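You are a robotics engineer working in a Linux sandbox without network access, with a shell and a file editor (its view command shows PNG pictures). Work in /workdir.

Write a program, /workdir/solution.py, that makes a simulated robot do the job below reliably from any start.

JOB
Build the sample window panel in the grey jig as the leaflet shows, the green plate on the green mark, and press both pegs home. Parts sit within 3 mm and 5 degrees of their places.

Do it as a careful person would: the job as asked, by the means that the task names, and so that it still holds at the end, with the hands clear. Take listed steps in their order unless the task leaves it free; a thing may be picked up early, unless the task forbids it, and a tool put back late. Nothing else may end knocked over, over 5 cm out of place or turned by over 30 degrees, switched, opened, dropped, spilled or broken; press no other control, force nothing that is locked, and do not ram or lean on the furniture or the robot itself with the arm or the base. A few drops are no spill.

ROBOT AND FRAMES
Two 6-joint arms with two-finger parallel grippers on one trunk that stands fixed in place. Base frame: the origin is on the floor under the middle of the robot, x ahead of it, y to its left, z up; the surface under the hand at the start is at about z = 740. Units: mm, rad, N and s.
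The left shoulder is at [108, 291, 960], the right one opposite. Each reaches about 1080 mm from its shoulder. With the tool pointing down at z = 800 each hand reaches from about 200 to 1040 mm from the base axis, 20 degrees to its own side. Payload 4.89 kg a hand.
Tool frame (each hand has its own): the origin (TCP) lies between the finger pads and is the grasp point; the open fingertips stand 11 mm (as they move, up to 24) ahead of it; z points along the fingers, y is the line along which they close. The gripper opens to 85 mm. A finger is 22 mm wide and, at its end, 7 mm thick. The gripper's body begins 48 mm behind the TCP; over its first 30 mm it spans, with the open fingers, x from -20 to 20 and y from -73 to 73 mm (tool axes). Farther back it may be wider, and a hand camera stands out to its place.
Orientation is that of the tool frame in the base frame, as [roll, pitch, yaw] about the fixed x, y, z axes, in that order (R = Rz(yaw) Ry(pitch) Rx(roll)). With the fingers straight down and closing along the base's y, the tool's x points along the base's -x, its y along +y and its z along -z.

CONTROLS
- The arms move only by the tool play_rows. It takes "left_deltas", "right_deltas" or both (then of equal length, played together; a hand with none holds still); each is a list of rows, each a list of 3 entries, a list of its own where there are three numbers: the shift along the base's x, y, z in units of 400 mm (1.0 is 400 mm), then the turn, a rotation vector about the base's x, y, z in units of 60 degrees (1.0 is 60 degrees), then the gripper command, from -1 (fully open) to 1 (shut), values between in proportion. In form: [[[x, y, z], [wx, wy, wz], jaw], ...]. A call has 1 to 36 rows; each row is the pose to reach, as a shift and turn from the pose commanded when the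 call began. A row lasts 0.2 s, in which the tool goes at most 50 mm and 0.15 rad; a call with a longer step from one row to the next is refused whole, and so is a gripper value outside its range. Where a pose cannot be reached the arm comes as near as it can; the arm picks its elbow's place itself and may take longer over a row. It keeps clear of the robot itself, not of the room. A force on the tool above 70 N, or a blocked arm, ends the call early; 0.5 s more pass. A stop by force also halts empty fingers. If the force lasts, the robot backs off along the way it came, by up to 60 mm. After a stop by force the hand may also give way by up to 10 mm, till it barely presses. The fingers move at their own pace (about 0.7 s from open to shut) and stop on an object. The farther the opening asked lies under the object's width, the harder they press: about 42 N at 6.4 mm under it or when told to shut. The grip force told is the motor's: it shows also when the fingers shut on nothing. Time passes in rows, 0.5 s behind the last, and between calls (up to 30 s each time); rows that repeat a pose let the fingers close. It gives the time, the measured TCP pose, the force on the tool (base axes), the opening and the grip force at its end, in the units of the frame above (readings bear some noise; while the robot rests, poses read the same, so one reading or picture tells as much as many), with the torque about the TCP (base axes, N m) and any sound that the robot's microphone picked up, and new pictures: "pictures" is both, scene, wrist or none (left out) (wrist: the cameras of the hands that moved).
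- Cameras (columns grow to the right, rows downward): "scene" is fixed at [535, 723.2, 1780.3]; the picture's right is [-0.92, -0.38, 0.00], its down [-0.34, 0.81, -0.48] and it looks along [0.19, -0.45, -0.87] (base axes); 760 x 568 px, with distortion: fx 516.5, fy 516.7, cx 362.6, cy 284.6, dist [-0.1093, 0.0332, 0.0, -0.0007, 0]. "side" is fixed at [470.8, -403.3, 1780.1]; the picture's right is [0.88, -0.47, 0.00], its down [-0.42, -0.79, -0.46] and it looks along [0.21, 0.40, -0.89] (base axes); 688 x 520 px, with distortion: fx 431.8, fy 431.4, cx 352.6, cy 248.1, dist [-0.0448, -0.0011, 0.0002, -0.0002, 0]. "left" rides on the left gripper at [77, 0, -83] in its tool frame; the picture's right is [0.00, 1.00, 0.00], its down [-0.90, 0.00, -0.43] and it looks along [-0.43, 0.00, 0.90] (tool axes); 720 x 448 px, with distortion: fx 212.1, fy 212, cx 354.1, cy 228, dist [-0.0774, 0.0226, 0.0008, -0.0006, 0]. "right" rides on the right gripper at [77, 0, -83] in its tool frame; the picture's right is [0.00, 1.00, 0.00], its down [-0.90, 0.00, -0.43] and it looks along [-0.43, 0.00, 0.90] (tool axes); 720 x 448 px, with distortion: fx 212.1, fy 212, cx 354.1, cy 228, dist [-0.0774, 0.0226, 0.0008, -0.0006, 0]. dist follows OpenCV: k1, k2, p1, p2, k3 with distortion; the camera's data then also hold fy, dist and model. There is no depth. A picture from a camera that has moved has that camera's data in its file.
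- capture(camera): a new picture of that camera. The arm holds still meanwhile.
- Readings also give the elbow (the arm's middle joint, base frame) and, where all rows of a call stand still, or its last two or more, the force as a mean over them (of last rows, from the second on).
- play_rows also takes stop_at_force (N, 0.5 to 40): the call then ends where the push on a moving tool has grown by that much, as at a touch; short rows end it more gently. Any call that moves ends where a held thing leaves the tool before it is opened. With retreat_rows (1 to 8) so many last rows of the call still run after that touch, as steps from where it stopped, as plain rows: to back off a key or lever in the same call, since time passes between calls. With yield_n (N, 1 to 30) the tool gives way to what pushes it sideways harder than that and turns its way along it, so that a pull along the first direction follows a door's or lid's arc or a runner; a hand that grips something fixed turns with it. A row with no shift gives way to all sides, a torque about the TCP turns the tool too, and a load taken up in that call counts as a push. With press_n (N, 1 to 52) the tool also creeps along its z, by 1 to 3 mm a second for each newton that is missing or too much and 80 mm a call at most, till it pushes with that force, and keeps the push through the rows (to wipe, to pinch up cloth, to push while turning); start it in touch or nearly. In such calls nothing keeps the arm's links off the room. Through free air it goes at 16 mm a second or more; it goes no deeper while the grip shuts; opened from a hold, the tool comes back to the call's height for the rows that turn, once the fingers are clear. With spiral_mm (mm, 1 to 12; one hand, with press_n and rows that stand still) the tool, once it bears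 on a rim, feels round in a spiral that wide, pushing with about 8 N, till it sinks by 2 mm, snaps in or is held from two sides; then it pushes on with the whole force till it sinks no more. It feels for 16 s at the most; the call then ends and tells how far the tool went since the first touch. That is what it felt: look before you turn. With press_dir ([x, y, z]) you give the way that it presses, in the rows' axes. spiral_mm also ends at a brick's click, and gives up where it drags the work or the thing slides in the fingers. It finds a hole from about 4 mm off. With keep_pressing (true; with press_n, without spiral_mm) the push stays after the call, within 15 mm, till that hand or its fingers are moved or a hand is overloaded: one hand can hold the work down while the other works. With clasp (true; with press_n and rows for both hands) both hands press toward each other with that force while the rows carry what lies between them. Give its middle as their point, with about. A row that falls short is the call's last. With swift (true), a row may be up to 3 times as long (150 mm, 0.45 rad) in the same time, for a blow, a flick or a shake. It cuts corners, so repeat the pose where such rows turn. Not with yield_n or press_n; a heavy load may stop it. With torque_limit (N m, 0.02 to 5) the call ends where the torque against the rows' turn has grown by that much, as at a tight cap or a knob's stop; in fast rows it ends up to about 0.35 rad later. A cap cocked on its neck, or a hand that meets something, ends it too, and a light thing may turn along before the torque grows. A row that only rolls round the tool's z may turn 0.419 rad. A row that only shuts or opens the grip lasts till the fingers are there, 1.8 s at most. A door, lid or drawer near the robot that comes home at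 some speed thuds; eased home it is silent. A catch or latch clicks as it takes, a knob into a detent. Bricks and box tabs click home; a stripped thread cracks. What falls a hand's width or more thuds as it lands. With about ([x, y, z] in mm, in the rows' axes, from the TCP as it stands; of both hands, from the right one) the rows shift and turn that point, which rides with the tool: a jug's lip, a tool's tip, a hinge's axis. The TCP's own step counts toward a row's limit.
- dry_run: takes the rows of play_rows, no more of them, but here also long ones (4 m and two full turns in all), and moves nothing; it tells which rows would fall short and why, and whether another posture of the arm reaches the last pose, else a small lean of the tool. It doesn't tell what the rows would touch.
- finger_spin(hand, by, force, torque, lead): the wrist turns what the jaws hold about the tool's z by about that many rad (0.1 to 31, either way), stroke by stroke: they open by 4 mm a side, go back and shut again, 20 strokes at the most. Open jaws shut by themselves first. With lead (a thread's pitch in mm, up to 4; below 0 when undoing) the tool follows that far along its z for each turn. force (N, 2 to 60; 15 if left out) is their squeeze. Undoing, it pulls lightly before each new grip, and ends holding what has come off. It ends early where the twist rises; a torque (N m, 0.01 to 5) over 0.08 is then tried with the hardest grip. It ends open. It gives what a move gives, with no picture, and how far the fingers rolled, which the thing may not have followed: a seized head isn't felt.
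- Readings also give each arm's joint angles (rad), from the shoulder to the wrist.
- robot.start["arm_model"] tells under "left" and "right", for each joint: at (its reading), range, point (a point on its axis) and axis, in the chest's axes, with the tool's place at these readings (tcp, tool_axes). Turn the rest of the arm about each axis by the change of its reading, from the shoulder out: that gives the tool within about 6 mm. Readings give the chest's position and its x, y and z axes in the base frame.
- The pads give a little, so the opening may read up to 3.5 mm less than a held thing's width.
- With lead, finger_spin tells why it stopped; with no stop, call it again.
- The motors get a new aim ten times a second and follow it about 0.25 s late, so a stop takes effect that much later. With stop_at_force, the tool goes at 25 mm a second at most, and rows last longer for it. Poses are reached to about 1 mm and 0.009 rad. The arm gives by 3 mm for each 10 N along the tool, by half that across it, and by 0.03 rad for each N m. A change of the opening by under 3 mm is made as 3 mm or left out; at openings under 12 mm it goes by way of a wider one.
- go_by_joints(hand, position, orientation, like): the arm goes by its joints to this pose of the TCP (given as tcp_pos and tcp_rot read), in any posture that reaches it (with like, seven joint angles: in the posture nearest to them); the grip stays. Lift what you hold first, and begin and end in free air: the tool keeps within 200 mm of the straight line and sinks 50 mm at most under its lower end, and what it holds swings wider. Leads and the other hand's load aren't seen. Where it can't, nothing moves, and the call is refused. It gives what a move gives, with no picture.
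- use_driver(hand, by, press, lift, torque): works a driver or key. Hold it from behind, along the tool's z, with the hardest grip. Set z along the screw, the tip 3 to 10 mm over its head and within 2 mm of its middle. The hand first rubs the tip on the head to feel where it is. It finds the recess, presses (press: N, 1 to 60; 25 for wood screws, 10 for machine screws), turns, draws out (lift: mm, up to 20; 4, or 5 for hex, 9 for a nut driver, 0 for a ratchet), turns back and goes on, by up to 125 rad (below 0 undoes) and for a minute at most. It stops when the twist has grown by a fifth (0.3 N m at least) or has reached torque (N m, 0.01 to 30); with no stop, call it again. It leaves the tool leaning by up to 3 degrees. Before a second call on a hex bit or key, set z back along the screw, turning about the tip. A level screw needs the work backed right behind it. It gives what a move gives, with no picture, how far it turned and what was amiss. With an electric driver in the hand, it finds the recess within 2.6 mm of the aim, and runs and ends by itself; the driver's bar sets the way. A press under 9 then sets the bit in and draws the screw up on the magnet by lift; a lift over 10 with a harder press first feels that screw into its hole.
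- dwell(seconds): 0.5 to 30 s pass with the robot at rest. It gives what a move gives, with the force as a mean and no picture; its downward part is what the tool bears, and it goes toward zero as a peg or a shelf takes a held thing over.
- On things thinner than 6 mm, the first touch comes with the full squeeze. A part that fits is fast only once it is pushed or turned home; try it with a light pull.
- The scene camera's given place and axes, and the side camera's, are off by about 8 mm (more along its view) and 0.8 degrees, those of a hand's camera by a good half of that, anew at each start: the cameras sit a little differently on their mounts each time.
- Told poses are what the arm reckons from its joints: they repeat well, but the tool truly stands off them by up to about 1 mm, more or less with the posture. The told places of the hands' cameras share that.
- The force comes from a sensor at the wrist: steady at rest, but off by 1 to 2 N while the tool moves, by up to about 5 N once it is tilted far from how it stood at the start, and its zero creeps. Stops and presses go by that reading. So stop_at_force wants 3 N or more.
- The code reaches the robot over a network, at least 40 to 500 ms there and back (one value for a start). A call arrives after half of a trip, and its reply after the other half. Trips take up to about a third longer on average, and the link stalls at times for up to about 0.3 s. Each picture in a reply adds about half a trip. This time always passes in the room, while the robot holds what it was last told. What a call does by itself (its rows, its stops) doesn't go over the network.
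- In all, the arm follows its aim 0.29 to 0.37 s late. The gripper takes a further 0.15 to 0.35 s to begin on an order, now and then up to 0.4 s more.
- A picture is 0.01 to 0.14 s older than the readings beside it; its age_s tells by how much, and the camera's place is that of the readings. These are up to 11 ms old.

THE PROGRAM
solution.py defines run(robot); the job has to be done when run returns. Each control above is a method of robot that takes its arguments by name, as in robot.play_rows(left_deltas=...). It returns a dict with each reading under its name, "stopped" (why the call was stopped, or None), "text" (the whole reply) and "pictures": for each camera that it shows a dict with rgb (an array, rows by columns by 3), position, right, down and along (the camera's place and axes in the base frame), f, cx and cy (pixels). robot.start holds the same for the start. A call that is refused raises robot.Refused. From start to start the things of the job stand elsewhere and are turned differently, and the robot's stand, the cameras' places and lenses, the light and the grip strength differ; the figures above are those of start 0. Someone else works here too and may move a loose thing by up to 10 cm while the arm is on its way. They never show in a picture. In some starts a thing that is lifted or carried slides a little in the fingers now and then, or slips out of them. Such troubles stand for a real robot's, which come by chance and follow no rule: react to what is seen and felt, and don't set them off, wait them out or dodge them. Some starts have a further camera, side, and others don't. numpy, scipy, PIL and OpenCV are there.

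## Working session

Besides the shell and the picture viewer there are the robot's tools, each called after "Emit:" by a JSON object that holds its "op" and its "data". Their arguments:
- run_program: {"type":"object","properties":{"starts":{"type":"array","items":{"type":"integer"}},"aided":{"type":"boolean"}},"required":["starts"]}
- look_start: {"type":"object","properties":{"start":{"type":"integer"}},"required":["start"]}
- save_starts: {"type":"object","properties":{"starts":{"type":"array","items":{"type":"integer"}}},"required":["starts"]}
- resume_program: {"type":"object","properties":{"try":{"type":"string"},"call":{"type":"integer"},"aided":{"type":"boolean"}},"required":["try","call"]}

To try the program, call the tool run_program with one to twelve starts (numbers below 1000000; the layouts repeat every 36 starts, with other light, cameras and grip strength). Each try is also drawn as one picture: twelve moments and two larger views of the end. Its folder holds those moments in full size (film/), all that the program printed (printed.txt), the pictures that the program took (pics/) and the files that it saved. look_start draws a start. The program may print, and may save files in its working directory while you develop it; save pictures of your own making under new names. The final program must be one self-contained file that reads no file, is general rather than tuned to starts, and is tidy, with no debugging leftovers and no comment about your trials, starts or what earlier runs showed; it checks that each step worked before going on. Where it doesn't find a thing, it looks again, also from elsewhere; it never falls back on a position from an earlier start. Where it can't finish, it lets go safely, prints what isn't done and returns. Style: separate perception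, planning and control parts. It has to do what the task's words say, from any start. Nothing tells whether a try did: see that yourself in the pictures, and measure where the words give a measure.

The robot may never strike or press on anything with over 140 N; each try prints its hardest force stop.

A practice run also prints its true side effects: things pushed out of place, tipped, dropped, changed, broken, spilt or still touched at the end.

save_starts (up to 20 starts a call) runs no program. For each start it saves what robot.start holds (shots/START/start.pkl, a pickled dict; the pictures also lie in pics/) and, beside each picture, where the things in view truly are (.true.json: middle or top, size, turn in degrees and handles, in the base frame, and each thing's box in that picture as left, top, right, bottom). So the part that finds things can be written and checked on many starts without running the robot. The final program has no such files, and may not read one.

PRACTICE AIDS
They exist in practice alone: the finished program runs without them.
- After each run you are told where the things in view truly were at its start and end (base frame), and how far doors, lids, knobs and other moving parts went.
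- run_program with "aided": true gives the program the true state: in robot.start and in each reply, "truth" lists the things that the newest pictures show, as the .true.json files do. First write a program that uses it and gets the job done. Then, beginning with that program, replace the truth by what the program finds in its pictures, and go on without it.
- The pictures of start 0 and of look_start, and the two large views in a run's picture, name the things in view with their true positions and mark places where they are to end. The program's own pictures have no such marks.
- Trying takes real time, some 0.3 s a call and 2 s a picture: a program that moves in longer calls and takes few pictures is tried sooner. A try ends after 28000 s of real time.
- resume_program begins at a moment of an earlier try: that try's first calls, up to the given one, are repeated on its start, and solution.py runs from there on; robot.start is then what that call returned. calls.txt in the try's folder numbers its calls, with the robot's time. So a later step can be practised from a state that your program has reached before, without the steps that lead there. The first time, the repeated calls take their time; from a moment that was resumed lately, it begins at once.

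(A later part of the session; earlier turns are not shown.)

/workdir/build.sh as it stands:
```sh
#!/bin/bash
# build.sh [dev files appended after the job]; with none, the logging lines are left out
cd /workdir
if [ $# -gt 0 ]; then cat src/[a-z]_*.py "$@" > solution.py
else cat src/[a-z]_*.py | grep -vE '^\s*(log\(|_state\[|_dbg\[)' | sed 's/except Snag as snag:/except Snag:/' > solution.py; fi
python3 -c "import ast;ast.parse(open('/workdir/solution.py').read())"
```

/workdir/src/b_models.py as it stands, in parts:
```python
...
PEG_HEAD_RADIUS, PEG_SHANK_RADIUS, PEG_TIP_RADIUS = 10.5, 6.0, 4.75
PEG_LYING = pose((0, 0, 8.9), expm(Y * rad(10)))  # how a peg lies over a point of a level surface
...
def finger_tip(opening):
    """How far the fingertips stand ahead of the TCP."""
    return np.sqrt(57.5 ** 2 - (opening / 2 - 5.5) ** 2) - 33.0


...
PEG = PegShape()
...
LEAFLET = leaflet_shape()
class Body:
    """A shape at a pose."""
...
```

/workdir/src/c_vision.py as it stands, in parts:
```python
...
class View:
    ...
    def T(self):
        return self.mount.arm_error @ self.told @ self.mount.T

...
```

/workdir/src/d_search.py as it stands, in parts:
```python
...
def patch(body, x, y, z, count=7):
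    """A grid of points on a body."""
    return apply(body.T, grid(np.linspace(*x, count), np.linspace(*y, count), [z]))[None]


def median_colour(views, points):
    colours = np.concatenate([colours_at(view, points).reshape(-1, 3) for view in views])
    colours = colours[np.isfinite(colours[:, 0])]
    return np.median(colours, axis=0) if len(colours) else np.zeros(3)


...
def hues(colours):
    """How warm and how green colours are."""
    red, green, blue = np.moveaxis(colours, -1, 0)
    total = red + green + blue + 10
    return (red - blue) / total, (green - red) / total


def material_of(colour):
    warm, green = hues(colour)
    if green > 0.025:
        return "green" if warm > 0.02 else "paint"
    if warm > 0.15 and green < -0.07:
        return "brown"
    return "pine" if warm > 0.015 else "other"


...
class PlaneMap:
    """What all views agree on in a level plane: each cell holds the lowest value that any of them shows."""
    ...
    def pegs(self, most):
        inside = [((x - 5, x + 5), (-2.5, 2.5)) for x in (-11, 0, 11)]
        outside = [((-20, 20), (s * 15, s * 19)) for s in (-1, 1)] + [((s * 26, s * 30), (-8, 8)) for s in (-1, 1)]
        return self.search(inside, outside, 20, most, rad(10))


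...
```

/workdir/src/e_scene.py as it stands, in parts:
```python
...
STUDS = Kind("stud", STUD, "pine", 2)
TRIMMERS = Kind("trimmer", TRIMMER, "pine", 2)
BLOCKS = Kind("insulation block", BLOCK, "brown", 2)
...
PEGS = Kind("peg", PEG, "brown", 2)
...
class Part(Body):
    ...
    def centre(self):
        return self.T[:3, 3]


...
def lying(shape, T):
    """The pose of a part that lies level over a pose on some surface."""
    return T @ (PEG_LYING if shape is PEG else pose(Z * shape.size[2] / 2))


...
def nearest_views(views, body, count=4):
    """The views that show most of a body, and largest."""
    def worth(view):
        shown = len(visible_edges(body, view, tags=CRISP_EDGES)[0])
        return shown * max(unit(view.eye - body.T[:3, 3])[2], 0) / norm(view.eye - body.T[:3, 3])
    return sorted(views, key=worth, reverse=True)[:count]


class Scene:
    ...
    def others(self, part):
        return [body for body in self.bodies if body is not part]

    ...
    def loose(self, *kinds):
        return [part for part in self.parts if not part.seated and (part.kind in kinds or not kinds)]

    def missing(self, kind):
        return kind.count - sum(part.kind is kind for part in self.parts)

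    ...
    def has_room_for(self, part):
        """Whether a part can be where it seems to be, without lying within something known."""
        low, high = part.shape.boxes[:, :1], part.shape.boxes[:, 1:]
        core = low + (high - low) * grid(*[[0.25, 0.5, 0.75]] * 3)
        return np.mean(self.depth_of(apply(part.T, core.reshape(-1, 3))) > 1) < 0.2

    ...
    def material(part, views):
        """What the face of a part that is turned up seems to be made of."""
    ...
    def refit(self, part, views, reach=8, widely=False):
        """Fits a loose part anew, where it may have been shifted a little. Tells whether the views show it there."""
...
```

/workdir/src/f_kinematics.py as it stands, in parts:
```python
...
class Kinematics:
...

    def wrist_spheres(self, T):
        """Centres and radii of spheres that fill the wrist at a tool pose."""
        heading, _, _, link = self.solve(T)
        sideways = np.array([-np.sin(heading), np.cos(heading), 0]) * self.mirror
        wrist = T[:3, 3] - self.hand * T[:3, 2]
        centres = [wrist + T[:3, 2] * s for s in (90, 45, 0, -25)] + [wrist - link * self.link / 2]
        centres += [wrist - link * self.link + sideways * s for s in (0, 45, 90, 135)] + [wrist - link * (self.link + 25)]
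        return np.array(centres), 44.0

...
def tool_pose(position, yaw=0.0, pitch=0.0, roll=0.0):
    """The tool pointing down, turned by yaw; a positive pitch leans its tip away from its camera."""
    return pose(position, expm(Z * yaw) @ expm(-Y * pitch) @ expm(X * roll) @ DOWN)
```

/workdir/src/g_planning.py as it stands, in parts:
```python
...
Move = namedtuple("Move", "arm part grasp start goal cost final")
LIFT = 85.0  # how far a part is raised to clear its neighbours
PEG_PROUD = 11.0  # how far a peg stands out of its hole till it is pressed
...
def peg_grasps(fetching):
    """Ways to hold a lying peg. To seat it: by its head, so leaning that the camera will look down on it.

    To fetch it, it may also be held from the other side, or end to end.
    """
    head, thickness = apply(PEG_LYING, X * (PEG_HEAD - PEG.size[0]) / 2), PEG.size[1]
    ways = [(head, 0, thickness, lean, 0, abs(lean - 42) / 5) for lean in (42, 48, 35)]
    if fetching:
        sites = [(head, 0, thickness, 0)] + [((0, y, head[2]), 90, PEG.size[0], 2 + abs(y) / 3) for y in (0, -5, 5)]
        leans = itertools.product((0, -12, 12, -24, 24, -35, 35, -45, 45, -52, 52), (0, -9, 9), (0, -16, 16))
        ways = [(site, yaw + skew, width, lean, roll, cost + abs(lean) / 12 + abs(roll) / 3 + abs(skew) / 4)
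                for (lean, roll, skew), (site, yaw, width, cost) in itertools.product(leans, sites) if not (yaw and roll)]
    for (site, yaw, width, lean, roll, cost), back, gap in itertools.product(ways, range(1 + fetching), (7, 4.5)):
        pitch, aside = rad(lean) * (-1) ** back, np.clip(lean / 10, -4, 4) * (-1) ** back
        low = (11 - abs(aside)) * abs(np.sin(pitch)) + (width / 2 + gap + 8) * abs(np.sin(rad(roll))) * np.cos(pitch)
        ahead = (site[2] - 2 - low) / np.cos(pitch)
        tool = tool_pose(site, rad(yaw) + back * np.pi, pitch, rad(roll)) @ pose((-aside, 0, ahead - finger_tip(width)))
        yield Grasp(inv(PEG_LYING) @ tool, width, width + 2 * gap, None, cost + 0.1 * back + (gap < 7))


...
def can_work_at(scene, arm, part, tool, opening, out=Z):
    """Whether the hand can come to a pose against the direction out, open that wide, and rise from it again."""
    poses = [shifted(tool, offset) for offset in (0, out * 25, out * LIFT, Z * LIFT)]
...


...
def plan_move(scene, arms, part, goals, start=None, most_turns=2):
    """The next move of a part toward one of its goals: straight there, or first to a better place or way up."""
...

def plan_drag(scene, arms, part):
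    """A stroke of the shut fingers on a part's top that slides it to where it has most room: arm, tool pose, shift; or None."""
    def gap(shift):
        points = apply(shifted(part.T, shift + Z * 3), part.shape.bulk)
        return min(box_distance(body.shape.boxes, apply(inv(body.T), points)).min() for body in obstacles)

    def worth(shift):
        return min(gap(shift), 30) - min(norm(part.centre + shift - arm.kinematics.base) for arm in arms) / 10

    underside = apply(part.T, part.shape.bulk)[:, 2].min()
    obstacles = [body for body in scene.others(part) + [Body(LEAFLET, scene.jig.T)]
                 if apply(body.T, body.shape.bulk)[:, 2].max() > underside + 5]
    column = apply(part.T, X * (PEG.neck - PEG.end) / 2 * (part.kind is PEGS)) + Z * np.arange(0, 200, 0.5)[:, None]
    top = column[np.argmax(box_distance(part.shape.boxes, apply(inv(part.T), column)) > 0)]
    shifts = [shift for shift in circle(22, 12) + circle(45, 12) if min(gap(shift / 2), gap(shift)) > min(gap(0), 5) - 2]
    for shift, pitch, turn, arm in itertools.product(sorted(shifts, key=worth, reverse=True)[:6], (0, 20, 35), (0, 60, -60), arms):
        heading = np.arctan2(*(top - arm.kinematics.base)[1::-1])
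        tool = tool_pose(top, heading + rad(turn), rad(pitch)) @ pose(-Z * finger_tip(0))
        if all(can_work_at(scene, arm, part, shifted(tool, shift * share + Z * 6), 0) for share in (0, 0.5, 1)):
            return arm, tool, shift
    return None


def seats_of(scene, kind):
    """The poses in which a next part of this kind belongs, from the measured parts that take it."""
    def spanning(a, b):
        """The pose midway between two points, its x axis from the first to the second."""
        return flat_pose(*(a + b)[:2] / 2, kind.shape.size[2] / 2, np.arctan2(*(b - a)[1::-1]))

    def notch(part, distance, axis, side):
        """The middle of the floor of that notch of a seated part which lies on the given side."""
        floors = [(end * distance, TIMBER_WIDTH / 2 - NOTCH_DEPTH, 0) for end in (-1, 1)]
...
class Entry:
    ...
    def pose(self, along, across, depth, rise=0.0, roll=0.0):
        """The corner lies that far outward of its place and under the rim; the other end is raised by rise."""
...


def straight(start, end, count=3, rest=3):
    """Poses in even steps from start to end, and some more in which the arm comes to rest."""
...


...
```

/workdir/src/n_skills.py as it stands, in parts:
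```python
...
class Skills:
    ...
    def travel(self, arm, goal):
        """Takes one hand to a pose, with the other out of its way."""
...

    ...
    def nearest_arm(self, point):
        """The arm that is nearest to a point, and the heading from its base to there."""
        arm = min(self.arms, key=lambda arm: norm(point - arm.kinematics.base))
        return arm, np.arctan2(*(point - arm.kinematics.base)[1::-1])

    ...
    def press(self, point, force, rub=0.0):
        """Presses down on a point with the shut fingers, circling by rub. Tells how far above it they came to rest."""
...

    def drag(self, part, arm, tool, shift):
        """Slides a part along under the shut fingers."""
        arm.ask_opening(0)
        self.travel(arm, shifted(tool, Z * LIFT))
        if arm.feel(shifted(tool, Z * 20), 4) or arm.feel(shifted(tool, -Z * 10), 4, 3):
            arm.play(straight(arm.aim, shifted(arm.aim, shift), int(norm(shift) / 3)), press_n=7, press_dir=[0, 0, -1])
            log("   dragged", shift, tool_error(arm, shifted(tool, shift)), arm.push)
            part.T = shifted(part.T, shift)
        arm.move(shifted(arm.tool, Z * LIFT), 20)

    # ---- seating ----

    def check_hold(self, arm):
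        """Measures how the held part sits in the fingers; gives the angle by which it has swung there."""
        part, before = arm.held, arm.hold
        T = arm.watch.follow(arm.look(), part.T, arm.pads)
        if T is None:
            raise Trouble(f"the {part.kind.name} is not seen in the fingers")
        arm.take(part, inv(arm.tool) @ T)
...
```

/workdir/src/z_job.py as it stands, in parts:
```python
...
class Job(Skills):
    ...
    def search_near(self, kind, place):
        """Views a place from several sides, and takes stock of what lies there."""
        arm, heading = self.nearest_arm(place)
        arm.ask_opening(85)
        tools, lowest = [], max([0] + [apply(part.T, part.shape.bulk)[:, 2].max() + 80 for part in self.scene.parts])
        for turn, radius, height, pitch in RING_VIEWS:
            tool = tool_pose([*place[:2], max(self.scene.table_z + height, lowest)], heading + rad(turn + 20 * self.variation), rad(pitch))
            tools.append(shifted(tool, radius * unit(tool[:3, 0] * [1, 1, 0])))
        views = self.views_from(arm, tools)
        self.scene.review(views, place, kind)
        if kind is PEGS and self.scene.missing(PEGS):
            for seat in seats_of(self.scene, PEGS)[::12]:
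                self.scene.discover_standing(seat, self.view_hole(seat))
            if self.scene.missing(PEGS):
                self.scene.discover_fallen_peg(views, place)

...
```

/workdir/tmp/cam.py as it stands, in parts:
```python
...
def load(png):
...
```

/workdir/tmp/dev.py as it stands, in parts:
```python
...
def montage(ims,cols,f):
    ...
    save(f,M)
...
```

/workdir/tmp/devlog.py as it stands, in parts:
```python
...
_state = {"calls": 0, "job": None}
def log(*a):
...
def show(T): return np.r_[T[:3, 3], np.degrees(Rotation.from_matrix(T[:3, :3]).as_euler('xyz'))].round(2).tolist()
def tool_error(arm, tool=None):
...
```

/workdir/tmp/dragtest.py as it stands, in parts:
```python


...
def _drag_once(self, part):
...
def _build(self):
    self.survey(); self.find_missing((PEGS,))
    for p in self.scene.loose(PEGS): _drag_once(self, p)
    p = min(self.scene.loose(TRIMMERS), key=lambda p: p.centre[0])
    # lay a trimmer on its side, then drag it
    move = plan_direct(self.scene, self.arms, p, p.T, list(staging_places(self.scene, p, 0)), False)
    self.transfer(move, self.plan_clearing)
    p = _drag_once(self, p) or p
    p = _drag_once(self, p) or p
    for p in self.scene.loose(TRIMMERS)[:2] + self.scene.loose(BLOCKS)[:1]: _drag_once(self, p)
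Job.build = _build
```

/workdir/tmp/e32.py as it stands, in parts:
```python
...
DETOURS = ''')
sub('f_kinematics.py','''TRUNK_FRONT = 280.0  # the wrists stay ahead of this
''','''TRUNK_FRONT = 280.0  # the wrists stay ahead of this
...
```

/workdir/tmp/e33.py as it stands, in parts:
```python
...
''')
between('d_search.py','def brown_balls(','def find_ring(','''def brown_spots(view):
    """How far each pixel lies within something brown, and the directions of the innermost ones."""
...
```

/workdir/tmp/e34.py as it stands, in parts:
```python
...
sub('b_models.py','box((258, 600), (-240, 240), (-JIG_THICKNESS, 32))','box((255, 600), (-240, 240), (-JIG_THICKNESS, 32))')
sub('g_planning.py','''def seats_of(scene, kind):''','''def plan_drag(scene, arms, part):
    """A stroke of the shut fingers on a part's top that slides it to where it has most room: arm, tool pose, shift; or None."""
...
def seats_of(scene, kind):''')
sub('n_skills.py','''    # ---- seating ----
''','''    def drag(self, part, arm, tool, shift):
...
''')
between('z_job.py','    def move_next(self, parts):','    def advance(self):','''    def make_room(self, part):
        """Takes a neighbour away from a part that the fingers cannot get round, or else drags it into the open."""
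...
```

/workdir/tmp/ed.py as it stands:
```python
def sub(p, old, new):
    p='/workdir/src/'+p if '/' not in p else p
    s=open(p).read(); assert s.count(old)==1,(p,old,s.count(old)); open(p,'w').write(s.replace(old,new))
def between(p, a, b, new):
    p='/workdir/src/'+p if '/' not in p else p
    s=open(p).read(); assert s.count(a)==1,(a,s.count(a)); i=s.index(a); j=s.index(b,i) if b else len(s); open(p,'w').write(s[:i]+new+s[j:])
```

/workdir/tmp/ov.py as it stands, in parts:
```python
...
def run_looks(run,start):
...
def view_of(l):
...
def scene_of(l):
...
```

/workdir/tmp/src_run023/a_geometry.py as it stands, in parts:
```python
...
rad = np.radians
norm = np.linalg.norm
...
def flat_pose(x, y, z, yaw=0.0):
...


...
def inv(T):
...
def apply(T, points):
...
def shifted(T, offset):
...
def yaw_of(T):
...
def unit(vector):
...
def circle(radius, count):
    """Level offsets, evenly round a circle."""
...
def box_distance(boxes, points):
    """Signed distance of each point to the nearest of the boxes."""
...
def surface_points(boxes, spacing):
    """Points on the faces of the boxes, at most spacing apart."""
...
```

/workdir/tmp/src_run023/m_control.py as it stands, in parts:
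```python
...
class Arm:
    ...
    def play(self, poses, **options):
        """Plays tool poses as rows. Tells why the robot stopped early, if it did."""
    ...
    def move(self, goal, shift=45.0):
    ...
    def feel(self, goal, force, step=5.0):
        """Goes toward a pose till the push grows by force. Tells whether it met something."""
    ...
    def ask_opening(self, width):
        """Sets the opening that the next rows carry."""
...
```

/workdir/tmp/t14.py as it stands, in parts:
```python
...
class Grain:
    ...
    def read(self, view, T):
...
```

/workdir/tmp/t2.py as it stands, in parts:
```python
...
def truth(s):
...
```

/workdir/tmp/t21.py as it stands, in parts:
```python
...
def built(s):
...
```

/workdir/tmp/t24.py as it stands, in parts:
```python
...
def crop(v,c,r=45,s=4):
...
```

```bash
cd /workdir; for s in 22 9; do echo == $s; grep -vE "refit" runs/025_start$s/log.txt | cut -c1-220; done
```

```text
== 22
[34] right error [-0.86, 3.2, -0.3, 0.0, -0.0, 0.24] mounts [-3.01, 3.61, 2.12, 0.12, 0.15, -0.12] [0.11, -0.79, -1.21, -0.04, -0.0, 0.16]
[34] jig [729.95, 161.87, 758.32, -0.0, 0.0, 0.11] [('boar', [776.0, -168.0], 0), ('stud', [750.0, 475.0], 178), ('stud', [769.0, 413.0], 1), ('sole', [722.0, 539.0], 178), ('head', [745.0, 676.0], 146), ('trim', [915.0,
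[43] DRAGTEST peg [1086.62, 538.37, 749.22, -0.0, 10.0, -140.79] ('left', [1083.88, 545.7, 782.59, -180.0, 35.0, -172.99], array([-45.,   0.,   0.]))
[47]    dragged [-45.   0.   0.] off [  1.4   0.3 -16. ] [ 3.8 -0.6  6. ]
[60] DRAGTEST after ([1088.05, 536.82, 749.22, 0.0, 10.0, -139.83], array([ 1.4, -1.5,  0. ]))
[60] DRAGTEST peg [917.63, 650.38, 749.22, 0.0, 10.0, -27.76] ('left', [904.99, 657.03, 786.97, -180.0, 0.0, -164.32], array([-22.5,  39. ,   0. ]))
[64]    dragged [-22.5  39.    0. ] off [  0.3   0.6 -22.4] [-0.5 -0.2  8.3]
[77] DRAGTEST after ([926.82, 657.98, 749.22, 0.0, 10.0, -1.0], array([9.2, 7.6, 0. ]))
[79] move trimmer L* c0.0 (s0 p0 r0 d28) [914.69, 261.83, 771.82, 0.0, 0.0, 92.03]
[83]    gripped 38.0 26.9 [0.2 0.2 0.5]
[86] STOP stopped in row 7 (left hand): the held thing left the tool; the commanded pose is now the measured one
== 9
[34] right error [0.39, 2.58, -0.64, 0.0, 0.0, -0.12] mounts [-0.05, 2.87, 5.31, 0.21, -0.1, -0.58] [5.15, 2.91, 8.71, -0.02, 0.06, -0.1]
[34] jig [680.31, -39.4, 757.65, 0.0, 0.0, -0.14] [('boar', [724.0, -370.0], 0), ('stud', [662.0, 275.0], 0), ('stud', [667.0, 195.0], -175), ('sole', [1028.0, 392.0], 119), ('head', [607.0, 333.0], -179), ('trim', [891.
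[43] DRAGTEST peg [893.78, 268.87, 748.55, 0.0, 10.0, -30.62] ('left', [881.49, 276.15, 786.31, 180.0, 0.0, 170.07], array([-22.,   0.,   0.]))
[47]    dragged [-22.   0.   0.] off [ 0.1  0.1 -2.1] [-0.5  0.3  6.6]
[61] Traceback (most recent call last):
  File "solution.py", line 2421, in run
    try: _run(robot)
         ~~~~^^^^^^^
  File "solution.py", line 2349, in run
    job.build()
    ~~~~~~~~~^^
  File "solution.py", line 2438, in _build
    for p in self.scene.loose(PEGS): _drag_once(self, p)
                                     ~~~~~~~~~~^^^^^^^^^
  File "solution.py", line 2432, in _drag_once
    self.drag(part, *stroke); self.search_near(kind, part.centre)
                              ~~~~~~~~~~~~~~~~^^^^^^^^^^^^^^^^^^^
  File "solution.py", line 2251, in search_near
    for seat in seats_of(self.scene, PEGS)[::12]:
                ~~~~~~~~^^^^^^^^^^^^^^^^^^
  File "solution.py", line 1531, in seats_of
    holes = apply(inv(scene.jig.T) @ scene.seated(SHEATHING)[0].T, [(s * PLATE_AT, 0, 0) for s in (-1, 1)])
                                     ~~~~~~~~~~~~~~~~~~~~~~~^^^
IndexError: list index out of range
```

```bash
cd /workdir/tmp; (timeout 550 python3 t21.py map 0 > m0.txt &) ; timeout 550 python3 t21.py map 1 > m1.txt; sleep 20; cat m0.txt m1.txt
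```

```text
22 [188. 488.] [918. 648.] [20, 40, 60, 80, 100, 120, 220, 240, 280, 300]
9 [141. 400.] [821. 360.] [0, 20, 40, 60, 120, 140, 160, 180, 200, 220, 240, 300, 320, 340]
21 [232. 146.] [962. 156.] [140, 160, 180, 200, 220, 240]
```

```bash
cd /workdir/tmp; cat > e35.py <<'EOF'
from ed import *
sub('g_planning.py','''    To fetch it, it may also be held from the other side, or end to end.''','''    To fetch it, it may also be held from the other side, by its shank, or end to end.''')
sub('g_planning.py','''        sites = [(head, 0, thickness, 0)] + [((0, y, head[2]), 90, PEG.size[0], 2 + abs(y) / 3) for y in (0, -5, 5)]''',
'''        sites = [(head, 0, thickness, 0)] + [(apply(PEG_LYING, X * x), 0, 2 * PEG_SHANK_RADIUS, x / 2) for x in (7, 13)]
        sites += [((0, y, head[2]), 90, PEG.size[0], 2 + abs(y) / 3) for y in (0, -5, 5)]''')
sub('z_job.py','''        if kind is PEGS and self.scene.missing(PEGS):
            for seat''','''        if kind is PEGS and kind in self.step and self.scene.missing(PEGS):
            for seat''')
EOF
python3 e35.py; cat > t38.py <<'EOF'
__name__='x'; exec(open('t21.py').read().split("if 'list'")[0])
par=int(sys.argv[-1])
for s in (22,9,21,19,34,25)[par::2]:
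    sc,arms=built(s); t0=time.time()
    for p,t in zip(sc.loose(PEGS),[t for t in truth(s) if 'peg' in t['name']]):
      rel=np.array(t['centre'][:2])-sc.jig.T[:2,3]; out=[]
      for yaw in range(0,360,20):
        p.T=lying(PEG,flat_pose(*t['centre'][:2],740,rad(yaw)))
        pts=apply(p.T,surface_points(PEG.opaque,4))
        if min(box_distance(b.shape.boxes,apply(inv(b.T),pts)).min() for b in sc.others(p)+[Body(LEAFLET,sc.jig.T)])<1: continue
        m=plan_move(sc,arms,p,seats_of(sc,PEGS)); out.append('%d:%s'%(yaw,'FAIL' if not m else '%.0f/%.0f'%(m.grasp.cost,m.grasp.width)))
      print(s,np.rint(rel),' '.join(out),flush=True)
EOF
(timeout 550 python3 t38.py 0 > m0.txt &) ; timeout 550 python3 t38.py 1 > m1.txt; sleep 30; cat m0.txt m1.txt
```

```text
22 [188. 488.] 0:2/41 160:2/41 180:2/41 200:0/21 320:2/41 340:2/41
22 [358. 375.] 0:0/21 20:0/21 40:0/21 60:6/41 80:5/41 100:5/41 120:6/41 140:7/21 160:4/21 180:4/21 200:4/21 220:7/21 240:6/41 260:5/41 280:5/41 300:6/41 320:4/21 340:0/21
21 [232. 146.] 0:5/21 20:1/21 40:2/21 60:6/21 80:8/41 100:3/41 120:7/41 140:6/12 180:8/12 220:6/12 240:8/12 260:8/41 280:3/41 300:6/21 320:0/21 340:2/21
21 [208. 545.] 0:0/21 20:0/21 40:0/21 60:0/21 80:1/21 100:0/21 120:0/21 140:0/21 160:0/21 180:0/21 200:0/21 220:0/21 240:0/21 260:0/21 280:0/21 300:0/21 320:0/21 340:0/21
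34 [298. 305.] 0:0/21 20:1/21 40:2/21 60:4/21 80:4/41 100:4/41 120:3/21 140:2/21 160:2/21 180:2/21 200:2/21 220:2/21 240:4/41 260:4/41 280:4/41 300:0/21 320:1/21 340:0/21
34 [334. 480.] 0:1/21 20:1/21 40:0/21 60:5/41 80:5/41 100:4/41 120:5/41 140:4/21 160:3/21 180:3/21 200:3/21 220:3/21 240:5/41 260:5/41 280:4/41 300:5/41 320:0/21 340:0/21
9 [213. 309.] 0:0/21 20:0/21 40:1/21 60:0/21 80:0/21 100:0/21 120:0/21 140:0/21 160:0/21 180:0/21 200:0/21 220:0/21 240:0/21 260:0/21 280:1/21 300:1/21 320:0/21 340:0/21
9 [141. 400.] 80:4/41 100:4/41 260:4/41 280:4/41
19 [364. 284.] 0:5/21 20:4/21 40:5/41 60:4/41 80:11/41 100:8/21 120:4/21 140:3/21 160:5/21 180:5/21 200:5/21 220:5/41 240:4/41 260:11/41 280:9/21 300:0/21 320:0/21 340:0/21
19 [199. 553.] 0:0/21 20:0/21 40:0/21 60:0/21 80:1/21 100:0/21 120:1/21 140:0/21 160:0/21 180:0/21 200:0/21 220:0/21 240:0/21 260:0/21 280:0/21 300:0/21 320:0/21 340:0/21
25 [ 37. 402.] 0:0/21 20:0/21 40:0/21 60:0/21 80:0/21 100:0/21 120:0/21 140:0/21 160:0/21 180:1/21 200:0/21 220:0/21 240:0/21 260:0/21 280:0/21 300:0/21 320:0/21 340:0/21
25 [298. 368.] 0:1/21 20:0/21 40:0/21 60:0/21 80:4/41 100:4/41 120:4/21 140:2/21 160:2/21 180:2/21 200:2/21 220:2/21 240:3/21 260:4/41 280:4/41 300:0/21 320:1/21 340:1/21
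```

```bash
cd /workdir/tmp; cat > e36.py <<'EOF'
from ed import *
between('g_planning.py','def plan_drag(','def seats_of(','''def plan_drag(scene, arms, part):
    """A stroke of the shut fingers that slides a part to where it has most room, or None.

    A beam is drawn along by its top. A peg would roll away under that, so it is pushed from behind.
    """
    def gap(shift):
        points = apply(shifted(part.T, shift + Z * 3), part.shape.bulk)
        return min(box_distance(body.shape.boxes, apply(inv(body.T), points)).min() for body in obstacles)

    def worth(shift):
        return min(gap(shift), 30) - min(norm(part.centre + shift - arm.kinematics.base) for arm in arms) / 10

    underside = apply(part.T, part.shape.bulk)[:, 2].min()
    obstacles = [body for body in scene.others(part) + [Body(LEAFLET, scene.jig.T)]
                 if apply(body.T, body.shape.bulk)[:, 2].max() > underside + 5]
    column = part.centre + Z * np.arange(0, 200, 0.5)[:, None]
    top = column[np.argmax(box_distance(part.shape.boxes, apply(inv(part.T), column)) > 0)]
    shifts = [shift for shift in circle(22, 12) + circle(45, 12) if min(gap(shift / 2), gap(shift)) > min(gap(0), 5) - 2]
    for shift in sorted(shifts, key=worth, reverse=True)[:14]:
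        start, way = top, shift
        if part.kind is PEGS:
            start, way = np.r_[top[:2], underside] - 36 * unit(shift), shift + 18 * unit(shift)
        for pitch, turn, arm in itertools.product(rad([0, 20, 35]), rad([0, 90, -90]), arms):
            tool = tool_pose(start, arm.kinematics.heading_to(start) + turn, pitch) @ pose(-Z * finger_tip(0))
            tool = shifted(tool, Z * 11 * np.sin(pitch))
            if all(can_work_at(scene, arm, part, shifted(tool, way * share + Z * 3), 0) for share in (0, 0.5, 1)):
                return Stroke(arm, tool, way)
    return None


''')
sub('g_planning.py','''LIFT = 85.0''','''Stroke = namedtuple("Stroke", "arm tool way")
LIFT = 85.0''')
sub('f_kinematics.py','''    def wrist_spheres(self, T):''','''    def heading_to(self, point):
        return np.arctan2(*(point - self.base)[1::-1])

    def wrist_spheres(self, T):''')
sub('n_skills.py','return arm, np.arctan2(*(point - arm.kinematics.base)[1::-1])','return arm, arm.kinematics.heading_to(point)')
between('n_skills.py','    def drag(self','    # ---- seating','''    def drag(self, stroke):
        """Sets the shut fingers down, and draws them along with a light press."""
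        arm, tool, way = stroke
        arm.ask_opening(0)
        self.travel(arm, shifted(tool, Z * LIFT))
        if arm.feel(shifted(tool, Z * 20), 4) or arm.feel(shifted(tool, -Z * 10), 4, 3):
            arm.play(straight(arm.aim, shifted(arm.aim, way), int(norm(way) / 3)), press_n=7, press_dir=[0, 0, -1])
            log("   dragged", way, tool_error(arm, shifted(tool, way)), arm.push)
        arm.move(shifted(arm.tool, Z * LIFT), 20)

''')
sub('z_job.py','''        self.drag(part, *stroke)
''','''        self.drag(stroke)
''')
sub('/workdir/tmp/dragtest.py','self.drag(part, *stroke)','self.drag(stroke)')
between('/workdir/tmp/dragtest.py','    p = min(self.scene.loose(TRIMMERS)','Job.build = _build','''    p = min(self.scene.loose(TRIMMERS), key=lambda p: p.centre[0])
    p = _drag_once(self, p) or p
    p = _drag_once(self, p) or p
    p = _drag_once(self, p) or p
    for p in self.scene.loose(STUDS)[:1] + self.scene.loose(BLOCKS)[:1]: _drag_once(self, p)
''')
EOF
python3 e36.py; cd ..; ./build.sh tmp/devlog.py tmp/dragtest.py; python3 tmp/lint.py
```

```text
undefined {}
unknown attrs {'arm': 1871, 'goal': 1877, 'final': 2143, 'face': 1363, 'width': 1388, 'grasp': 1836, 'cost': 2385, 'SIDEWAYS': 592, '_replace': 2160, 'GRAIN_STEPS': 602, 'start': 1400}
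unused []
long lines 12 lines 2456
```

Emit:
{"op": "run_program", "data": {"starts": [22,9]}}

```text
start 22: the program ran to its end; ended at 135 s after 51 calls; force stops 0; side effects: none; picture: runs/026_start22/film.png
truly, at the start (base frame, mm): sole plate middle [723.0, 537.0, 771.0], turned 178.0 degrees; head plate middle [746.0, 674.0, 771.0], turned 146.0 degrees; wall stud middle [770.0, 410.0, 771.0], turned 1.0 degrees; window trimmer middle [915.0, 260.0, 771.0], turned -88.0 degrees; insulation block middle [537.0, -396.0, 770.0], turned 168.0 degrees; wall stud middle [750.0, 472.0, 771.0], turned 178.0 degrees; window trimmer middle [949.0, 69.0, 771.0], turned -84.0 degrees; insulation block middle [887.0, -370.0, 770.0], turned -9.0 degrees; sheathing board middle [775.0, -170.0, 776.0], turned 0.0 degrees; oak peg middle [918.0, 648.0, 749.0], turned 21.0 degrees; oak peg middle [1088.0, 535.0, 749.0], turned -141.0 degrees
truly, at the end (base frame, mm): sole plate middle [723.0, 537.0, 771.0], turned 178.0 degrees; head plate middle [746.0, 674.0, 771.0], turned 146.0 degrees; wall stud middle [770.0, 410.0, 771.0], turned 1.0 degrees; window trimmer middle [915.0, 260.0, 771.0], turned -88.0 degrees; insulation block middle [537.0, -396.0, 770.0], turned 168.0 degrees; wall stud middle [750.0, 472.0, 771.0], turned 178.0 degrees; window trimmer middle [949.0, 69.0, 771.0], turned -84.0 degrees; insulation block middle [887.0, -370.0, 770.0], turned -9.0 degrees; sheathing board middle [775.0, -170.0, 776.0], turned 0.0 degrees; oak peg middle [918.0, 648.0, 749.0], turned 21.0 degrees; oak peg middle [1088.0, 535.0, 749.0], turned -141.0 degrees
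Stopped: a peg was not found
Not in place: 1 x sole plate, 1 x head plate, 2 x stud, 2 x trimmer, 2 x insulation block, 1 x board, 2 x peg

start 9: the program ran to its end; ended at 318 s after 132 calls; force stops 0; side effects: none; picture: runs/026_start9/film.png
truly, at the start (base frame, mm): sole plate middle [1027.0, 392.0, 771.0], turned 119.0 degrees; head plate middle [607.0, 332.0, 771.0], turned -179.0 degrees; wall stud middle [666.0, 194.0, 771.0], turned -175.0 degrees; window trimmer middle [890.0, 72.0, 771.0], turned -78.0 degrees; insulation block middle [816.0, -629.0, 770.0], turned -100.0 degrees; wall stud middle [663.0, 274.0, 771.0], turned 0.0 degrees; window trimmer middle [865.0, -159.0, 771.0], turned -88.0 degrees; insulation block middle [658.0, -551.0, 770.0], turned -113.0 degrees; sheathing board middle [725.0, -370.0, 776.0], turned 0.0 degrees; oak peg middle [893.0, 269.0, 749.0], turned 17.0 degrees; oak peg middle [821.0, 360.0, 749.0], turned 110.0 degrees
truly, at the end (base frame, mm): sole plate middle [1027.0, 392.0, 771.0], turned 119.0 degrees; head plate middle [607.0, 332.0, 771.0], turned -179.0 degrees; wall stud middle [666.0, 194.0, 771.0], turned -175.0 degrees; window trimmer middle [890.0, 72.0, 771.0], turned -78.0 degrees; insulation block middle [816.0, -629.0, 770.0], turned -100.0 degrees; wall stud middle [622.0, 274.0, 771.0], turned 0.0 degrees; window trimmer middle [876.0, -142.0, 771.0], turned -88.0 degrees; insulation block middle [613.0, -551.0, 770.0], turned -113.0 degrees; sheathing board middle [725.0, -370.0, 776.0], turned 0.0 degrees; oak peg middle [893.0, 269.0, 749.0], turned 17.0 degrees; oak peg middle [821.0, 360.0, 749.0], turned 110.0 degrees
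Not in place: 1 x sole plate, 1 x head plate, 2 x stud, 2 x trimmer, 2 x insulation block, 1 x board, 2 x peg
```

```bash
cd /workdir; for s in 22 9; do echo == $s; grep -vE "refit" runs/026_start$s/log.txt | cut -c1-220 | tail -n +3; done
```

```text
== 22
== 9
[43] DRAGTEST peg [820.95, 361.34, 748.06, -0.0, 10.0, 59.33] None
[43] DRAGTEST peg [893.41, 269.03, 748.06, 0.0, 10.0, -31.29] None
[43] DRAGTEST trimmer [864.58, -158.37, 770.66, 0.0, 0.0, 92.01] ('right', [864.58, -158.37, 826.9, -180.0, 0.0, -161.98], array([11. , 19.1,  0. ]))
[48]    dragged [11.  19.1  0. ] off [ 0.4 -1.7 -1.6] [-2.4 -3.3  7.8]
[61] DRAGTEST after ([875.6, -141.08, 770.66, 0.0, 0.0, 92.01], array([11. , 17.3,  0. ]))
[61] DRAGTEST trimmer [875.6, -141.08, 770.66, 0.0, 0.0, 92.01] ('right', [875.6, -141.08, 826.9, 180.0, 0.0, -161.12], array([ -0., -22.,   0.]))
[65]    dragged [ -0. -22.   0.] off [ 0.2  1.3 -1.7] [0.8 4.2 6.9]
[78] DRAGTEST after ([875.66, -161.61, 770.66, 0.0, 0.0, 91.89], array([  0.1, -20.5,   0. ]))
[78] DRAGTEST trimmer [875.66, -161.61, 770.66, 0.0, 0.0, 91.89] ('right', [875.66, -161.61, 826.9, -180.0, 0.0, -162.42], array([ 0., 22.,  0.]))
[82]    dragged [ 0. 22.  0.] off [ 0.4 -1.6 -1.7] [ 0.  -3.7  7.1]
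[95] DRAGTEST after ([875.73, -141.09, 770.66, 0.0, 0.0, 91.88], array([ 0.1, 20.5,  0. ]))
[95] DRAGTEST stud [662.71, 274.82, 770.66, 0.0, 0.0, 0.31] ('left', [662.71, 274.82, 826.9, -180.0, 0.0, 166.45], array([-45.,   0.,   0.]))
[100]    dragged [-45.   0.   0.] off [ 2.1  0.2 -1. ] [4.2 0.9 7. ]
[113] DRAGTEST after ([621.83, 275.14, 770.66, 0.0, 0.0, 0.16], array([-40.9,   0.3,   0. ]))
[113] DRAGTEST insulation block [657.32, -550.0, 769.66, 0.0, 0.0, 156.71] ('right', [657.32, -550.0, 824.9, 180.0, 0.0, 167.72], array([-45.,   0.,   0.]))
[118]    dragged [-45.   0.   0.] off [-0.1  0.2 -1.7] [3.3 0.5 6.9]
[131] DRAGTEST after ([612.28, -549.53, 769.66, 0.0, 0.0, 156.46], array([-45. ,   0.5,   0. ]))
```

```bash
cd /workdir/tmp; python3 - <<'EOF'
from ed import *
sub('g_planning.py','start, way = np.r_[top[:2], underside] - 36 * unit(shift), shift','start, way = part.centre - Z * 8 - 36 * unit(shift), shift')
EOF
cat > t39.py <<'EOF'
__name__='x'; exec(open('t24.py').read())
L=run_looks('026','22'); print([(l['call'],l['side']) for l in L]); L=[l for l in L if l['call']>34]; V=[view_of(l) for l in L]; sc=scene_of(L[-1])
print([(p.kind.name,p.centre.round()) for p in sc.loose(PEGS)])
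sc.parts=[p for p in sc.parts if p.kind is not PEGS]
pm=PlaneMap(V, sc.table_z+10, sc.bench, brownness, sc.parts); G=pm.pegs(8)
for g in G:
    part=Part(PEGS, lying(PEG, flat_pose(*g[:2,3], sc.table_z, yaw_of(g)))); near=nearest_views(V,part); print(show(g), sc.has_room_for(part), sc.refit(part,near,6), _state.get('shares'), sc.material(part,near), sc.has_room_for(part))
ims=[]
for P in ([918,650,749],[1087,538,749]):
    for v in V[:4]:
        try: ims.append(crop(v,np.array(P,float),30,4)[0])
        except Exception: ims.append(np.zeros((240,240,3),np.uint8))
montage(ims,4,'a.png')
EOF
python3 t39.py
```

```text
[(5, 'left'), (7, 'left'), (9, 'left'), (11, 'left'), (13, 'left'), (15, 'left'), (17, 'left'), (19, 'left'), (22, 'right'), (24, 'right'), (26, 'right'), (28, 'right'), (30, 'right'), (32, 'right'), (34, 'right'), (37, 'left'), (39, 'left'), (41, 'left'), (43, 'left'), (46, 'right'), (48, 'right'), (50, 'right')]
[('peg', array([918., 650., 749.]))]
[1089.95  539.32  749.92    0.      0.     30.  ] True True None pine True
[914.95 649.32 749.92   0.     0.   150.  ] True True None brown True
[987.45 156.82 749.92   0.     0.    90.  ] False False None pine False
[954.95  -5.68 749.92   0.     0.     0.  ] True True None pine False
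[914.95 184.32 749.92   0.     0.     0.  ] True True None pine True
[739.95 386.82 749.92   0.     0.     0.  ] True False None pine True
[944.95 149.32 749.92   0.     0.     0.  ] True False None pine True
[987.45 361.82 749.92   0.     0.    90.  ] False False None brown False
```

View /workdir/tmp/a.png

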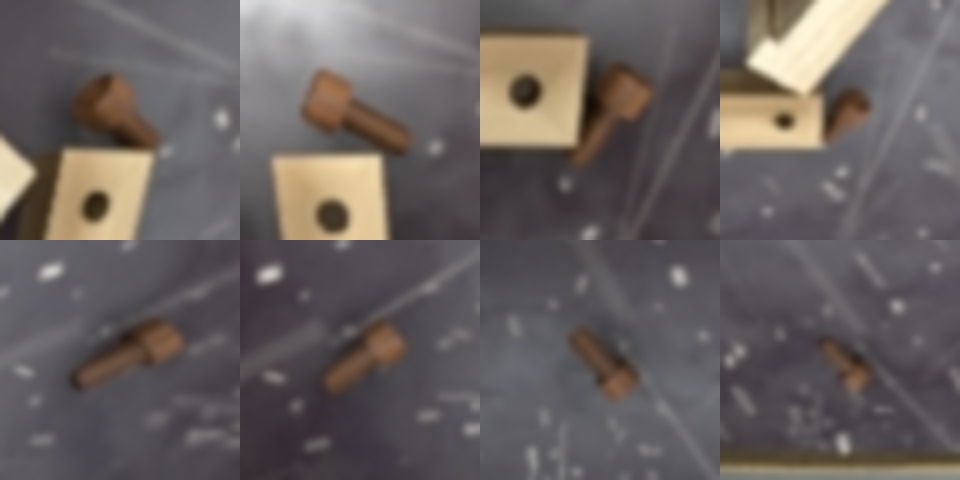

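```bash
cd /workdir/tmp; cat > t40.py <<'EOF'
__name__='x'; exec(open('t24.py').read())
import re
def true_pegs(s):
    f=sorted(glob.glob(f'/workdir/shots/{int(s)%36}/pics/*.true.json')); out=[]
    for g in f:
        d=json.load(open(g)); d=[v for v in d.values() if isinstance(v,list)][0] if isinstance(d,dict) else d
        out+=[t['centre'][:2] for t in d if 'oak peg' in t['name']]
    return np.array(out)
jobs=[('026',22),('025',22),('026',9)]+[('024',x) for x in (37,39,42,45,46,49,54,55,57,58,64,70)]+[('023',x) for x in (9,22,23,24,29,30,32,34,35)]
for run,s in jobs[int(sys.argv[-1])::2]:
    try: L=run_looks(run,s)
    except Exception: continue
    i=next((i for i,l in enumerate(L) if any(n=='peg' for n,*_ in l['parts'])),len(L))
    B=[l for l in L[max(0,i-7):i]] if run>'024' else L[i-4:i]
    if run>'024': B=[l for l in L if 34<l['call']<44][:4]
    if i==len(L) and run<'025': continue
    V=[view_of(l) for l in B]; sc=scene_of(B[-1]); sc.parts=[p for p in sc.parts if p.kind is not PEGS]; TP=true_pegs(s); out=[]
    for g in PlaneMap(V, sc.table_z+10, sc.bench, brownness, sc.parts).pegs(8):
        part=Part(PEGS, lying(PEG, flat_pose(*g[:2,3], sc.table_z, yaw_of(g)))); near=nearest_views(V,part)
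        if sc.has_room_for(part) and sc.refit(part,near,6) and sc.has_room_for(part):
            c=median_colour(near,patch(part, (-15, 12), (-2, 2), 5)); w,gr=hues(c)
            out.append('%s w%.3f g%.3f b%.0f'%('T' if norm(TP-part.centre[:2],axis=1).min()<12 else 'f',w,gr,c.max()))
    print(run,s,' | '.join(out),flush=True)
EOF
(timeout 550 python3 t40.py 0 > m0.txt 2>&1 &) ; timeout 550 python3 t40.py 1 > m1.txt 2>&1; sleep 15; cat m0.txt m1.txt
```

```text
026 22 T w0.150 g-0.097 b103 | T w0.197 g-0.116 b114 | f w0.118 g-0.036 b61
026 9 T w0.166 g-0.104 b101 | T w0.202 g-0.119 b114 | f w0.070 g-0.025 b221
024 39 T w0.162 g-0.093 b75 | T w0.178 g-0.106 b113
024 45 T w0.206 g-0.122 b109 | T w0.163 g-0.106 b96
024 49 T w0.175 g-0.114 b100 | T w0.150 g-0.099 b89
024 55 T w0.215 g-0.126 b97 | T w0.183 g-0.115 b106
024 58 T w0.207 g-0.123 b113 | T w0.136 g-0.091 b94
024 70 T w0.178 g-0.107 b110 | T w0.167 g-0.101 b120
023 22 T w0.205 g-0.123 b112 | T w0.145 g-0.090 b95
023 24 T w0.192 g-0.117 b129 | T w0.180 g-0.113 b122
023 30 T w0.184 g-0.111 b135 | T w0.168 g-0.098 b104
023 34 T w0.167 g-0.106 b107 | T w0.156 g-0.093 b119
025 22 T w0.157 g-0.099 b105 | T w0.201 g-0.124 b116 | f w0.136 g-0.062 b67
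024 37 T w0.169 g-0.107 b95 | T w0.189 g-0.115 b115
024 42 T w0.200 g-0.122 b95 | T w0.174 g-0.108 b104
024 46 T w0.221 g-0.136 b101 | T w0.192 g-0.118 b99
024 57 T w0.211 g-0.129 b111 | T w0.167 g-0.104 b126
024 64 T w0.200 g-0.124 b122 | T w0.186 g-0.113 b132
023 9 T w0.197 g-0.124 b116 | T w0.166 g-0.103 b105
023 23 T w0.203 g-0.121 b146 | T w0.192 g-0.120 b93
023 35 T w0.175 g-0.109 b121 | T w0.170 g-0.105 b115
```

```bash
cd /workdir/tmp; python3 - <<'EOF'
from ed import *
sub('d_search.py','if warm > 0.15 and green < -0.07:','if warm > 0.1 and green < -0.07:')
EOF
cat > t37.py <<'EOF'
__name__='x'; exec(open('t21.py').read().split("if 'list'")[0])
def show(T): return np.r_[T[:3,3],np.degrees(Rotation.from_matrix(T[:3,:3]).as_euler('xyz'))].round().tolist()
for s in (22,9,19,21):
    sc,arms=built(s)
    for p,t in zip(sc.loose(PEGS),[t for t in truth(s) if 'peg' in t['name']]): p.T=lying(PEG,flat_pose(*t['centre'][:2],740,rad(100 if s==9 else 160)))
    for p in sc.loose(PEGS):
        t=time.time(); r=plan_drag(sc,arms,p); print(s,show(p.T), r and (r[0].side,show(r[1]),r[2].round()), round(time.time()-t,1))
EOF
python3 t37.py; cd ..; ./build.sh tmp/devlog.py; python3 tmp/lint.py
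```

```text
22 [918.0, 648.0, 749.0, 0.0, 10.0, 160.0] ('left', [880.0, 656.0, 767.0, 180.0, 20.0, 106.0], array([40.,  0.,  0.])) 0.2
22 [1088.0, 535.0, 749.0, 0.0, 10.0, 160.0] ('left', [1092.0, 503.0, 767.0, -180.0, 35.0, -175.0], array([-31.,  55.,   0.])) 0.1
9 [893.0, 269.0, 749.0, 0.0, 10.0, 100.0] ('left', [929.0, 269.0, 765.0, 180.0, 0.0, 170.0], array([-63.,   0.,   0.])) 0.1
9 [821.0, 360.0, 749.0, 0.0, 10.0, 100.0] ('left', [821.0, 396.0, 765.0, -180.0, 0.0, 178.0], array([ -0., -63.,   0.])) 0.2
19 [1044.0, 444.0, 749.0, 0.0, 10.0, 160.0] ('left', [1066.0, 444.0, 767.0, -180.0, 35.0, -179.0], array([-63.,   0.,   0.])) 0.1
19 [879.0, 713.0, 749.0, 0.0, 10.0, 160.0] ('left', [910.0, 731.0, 765.0, -180.0, 0.0, -160.0], array([-55., -31.,   0.])) 0.1
21 [962.0, 156.0, 749.0, 0.0, 10.0, 160.0] None 0.1
21 [938.0, 555.0, 749.0, 0.0, 10.0, 160.0] ('left', [966.0, 554.0, 767.0, -180.0, 20.0, -172.0], array([-63.,   0.,   0.])) 0.1
undefined {}
unknown attrs {'arm': 1871, 'goal': 1877, 'final': 2143, 'face': 1363, 'width': 1388, 'grasp': 1836, 'cost': 2385, 'SIDEWAYS': 592, '_replace': 2160, 'GRAIN_STEPS': 602, 'start': 1400}
unused []
long lines 12 lines 2436
```

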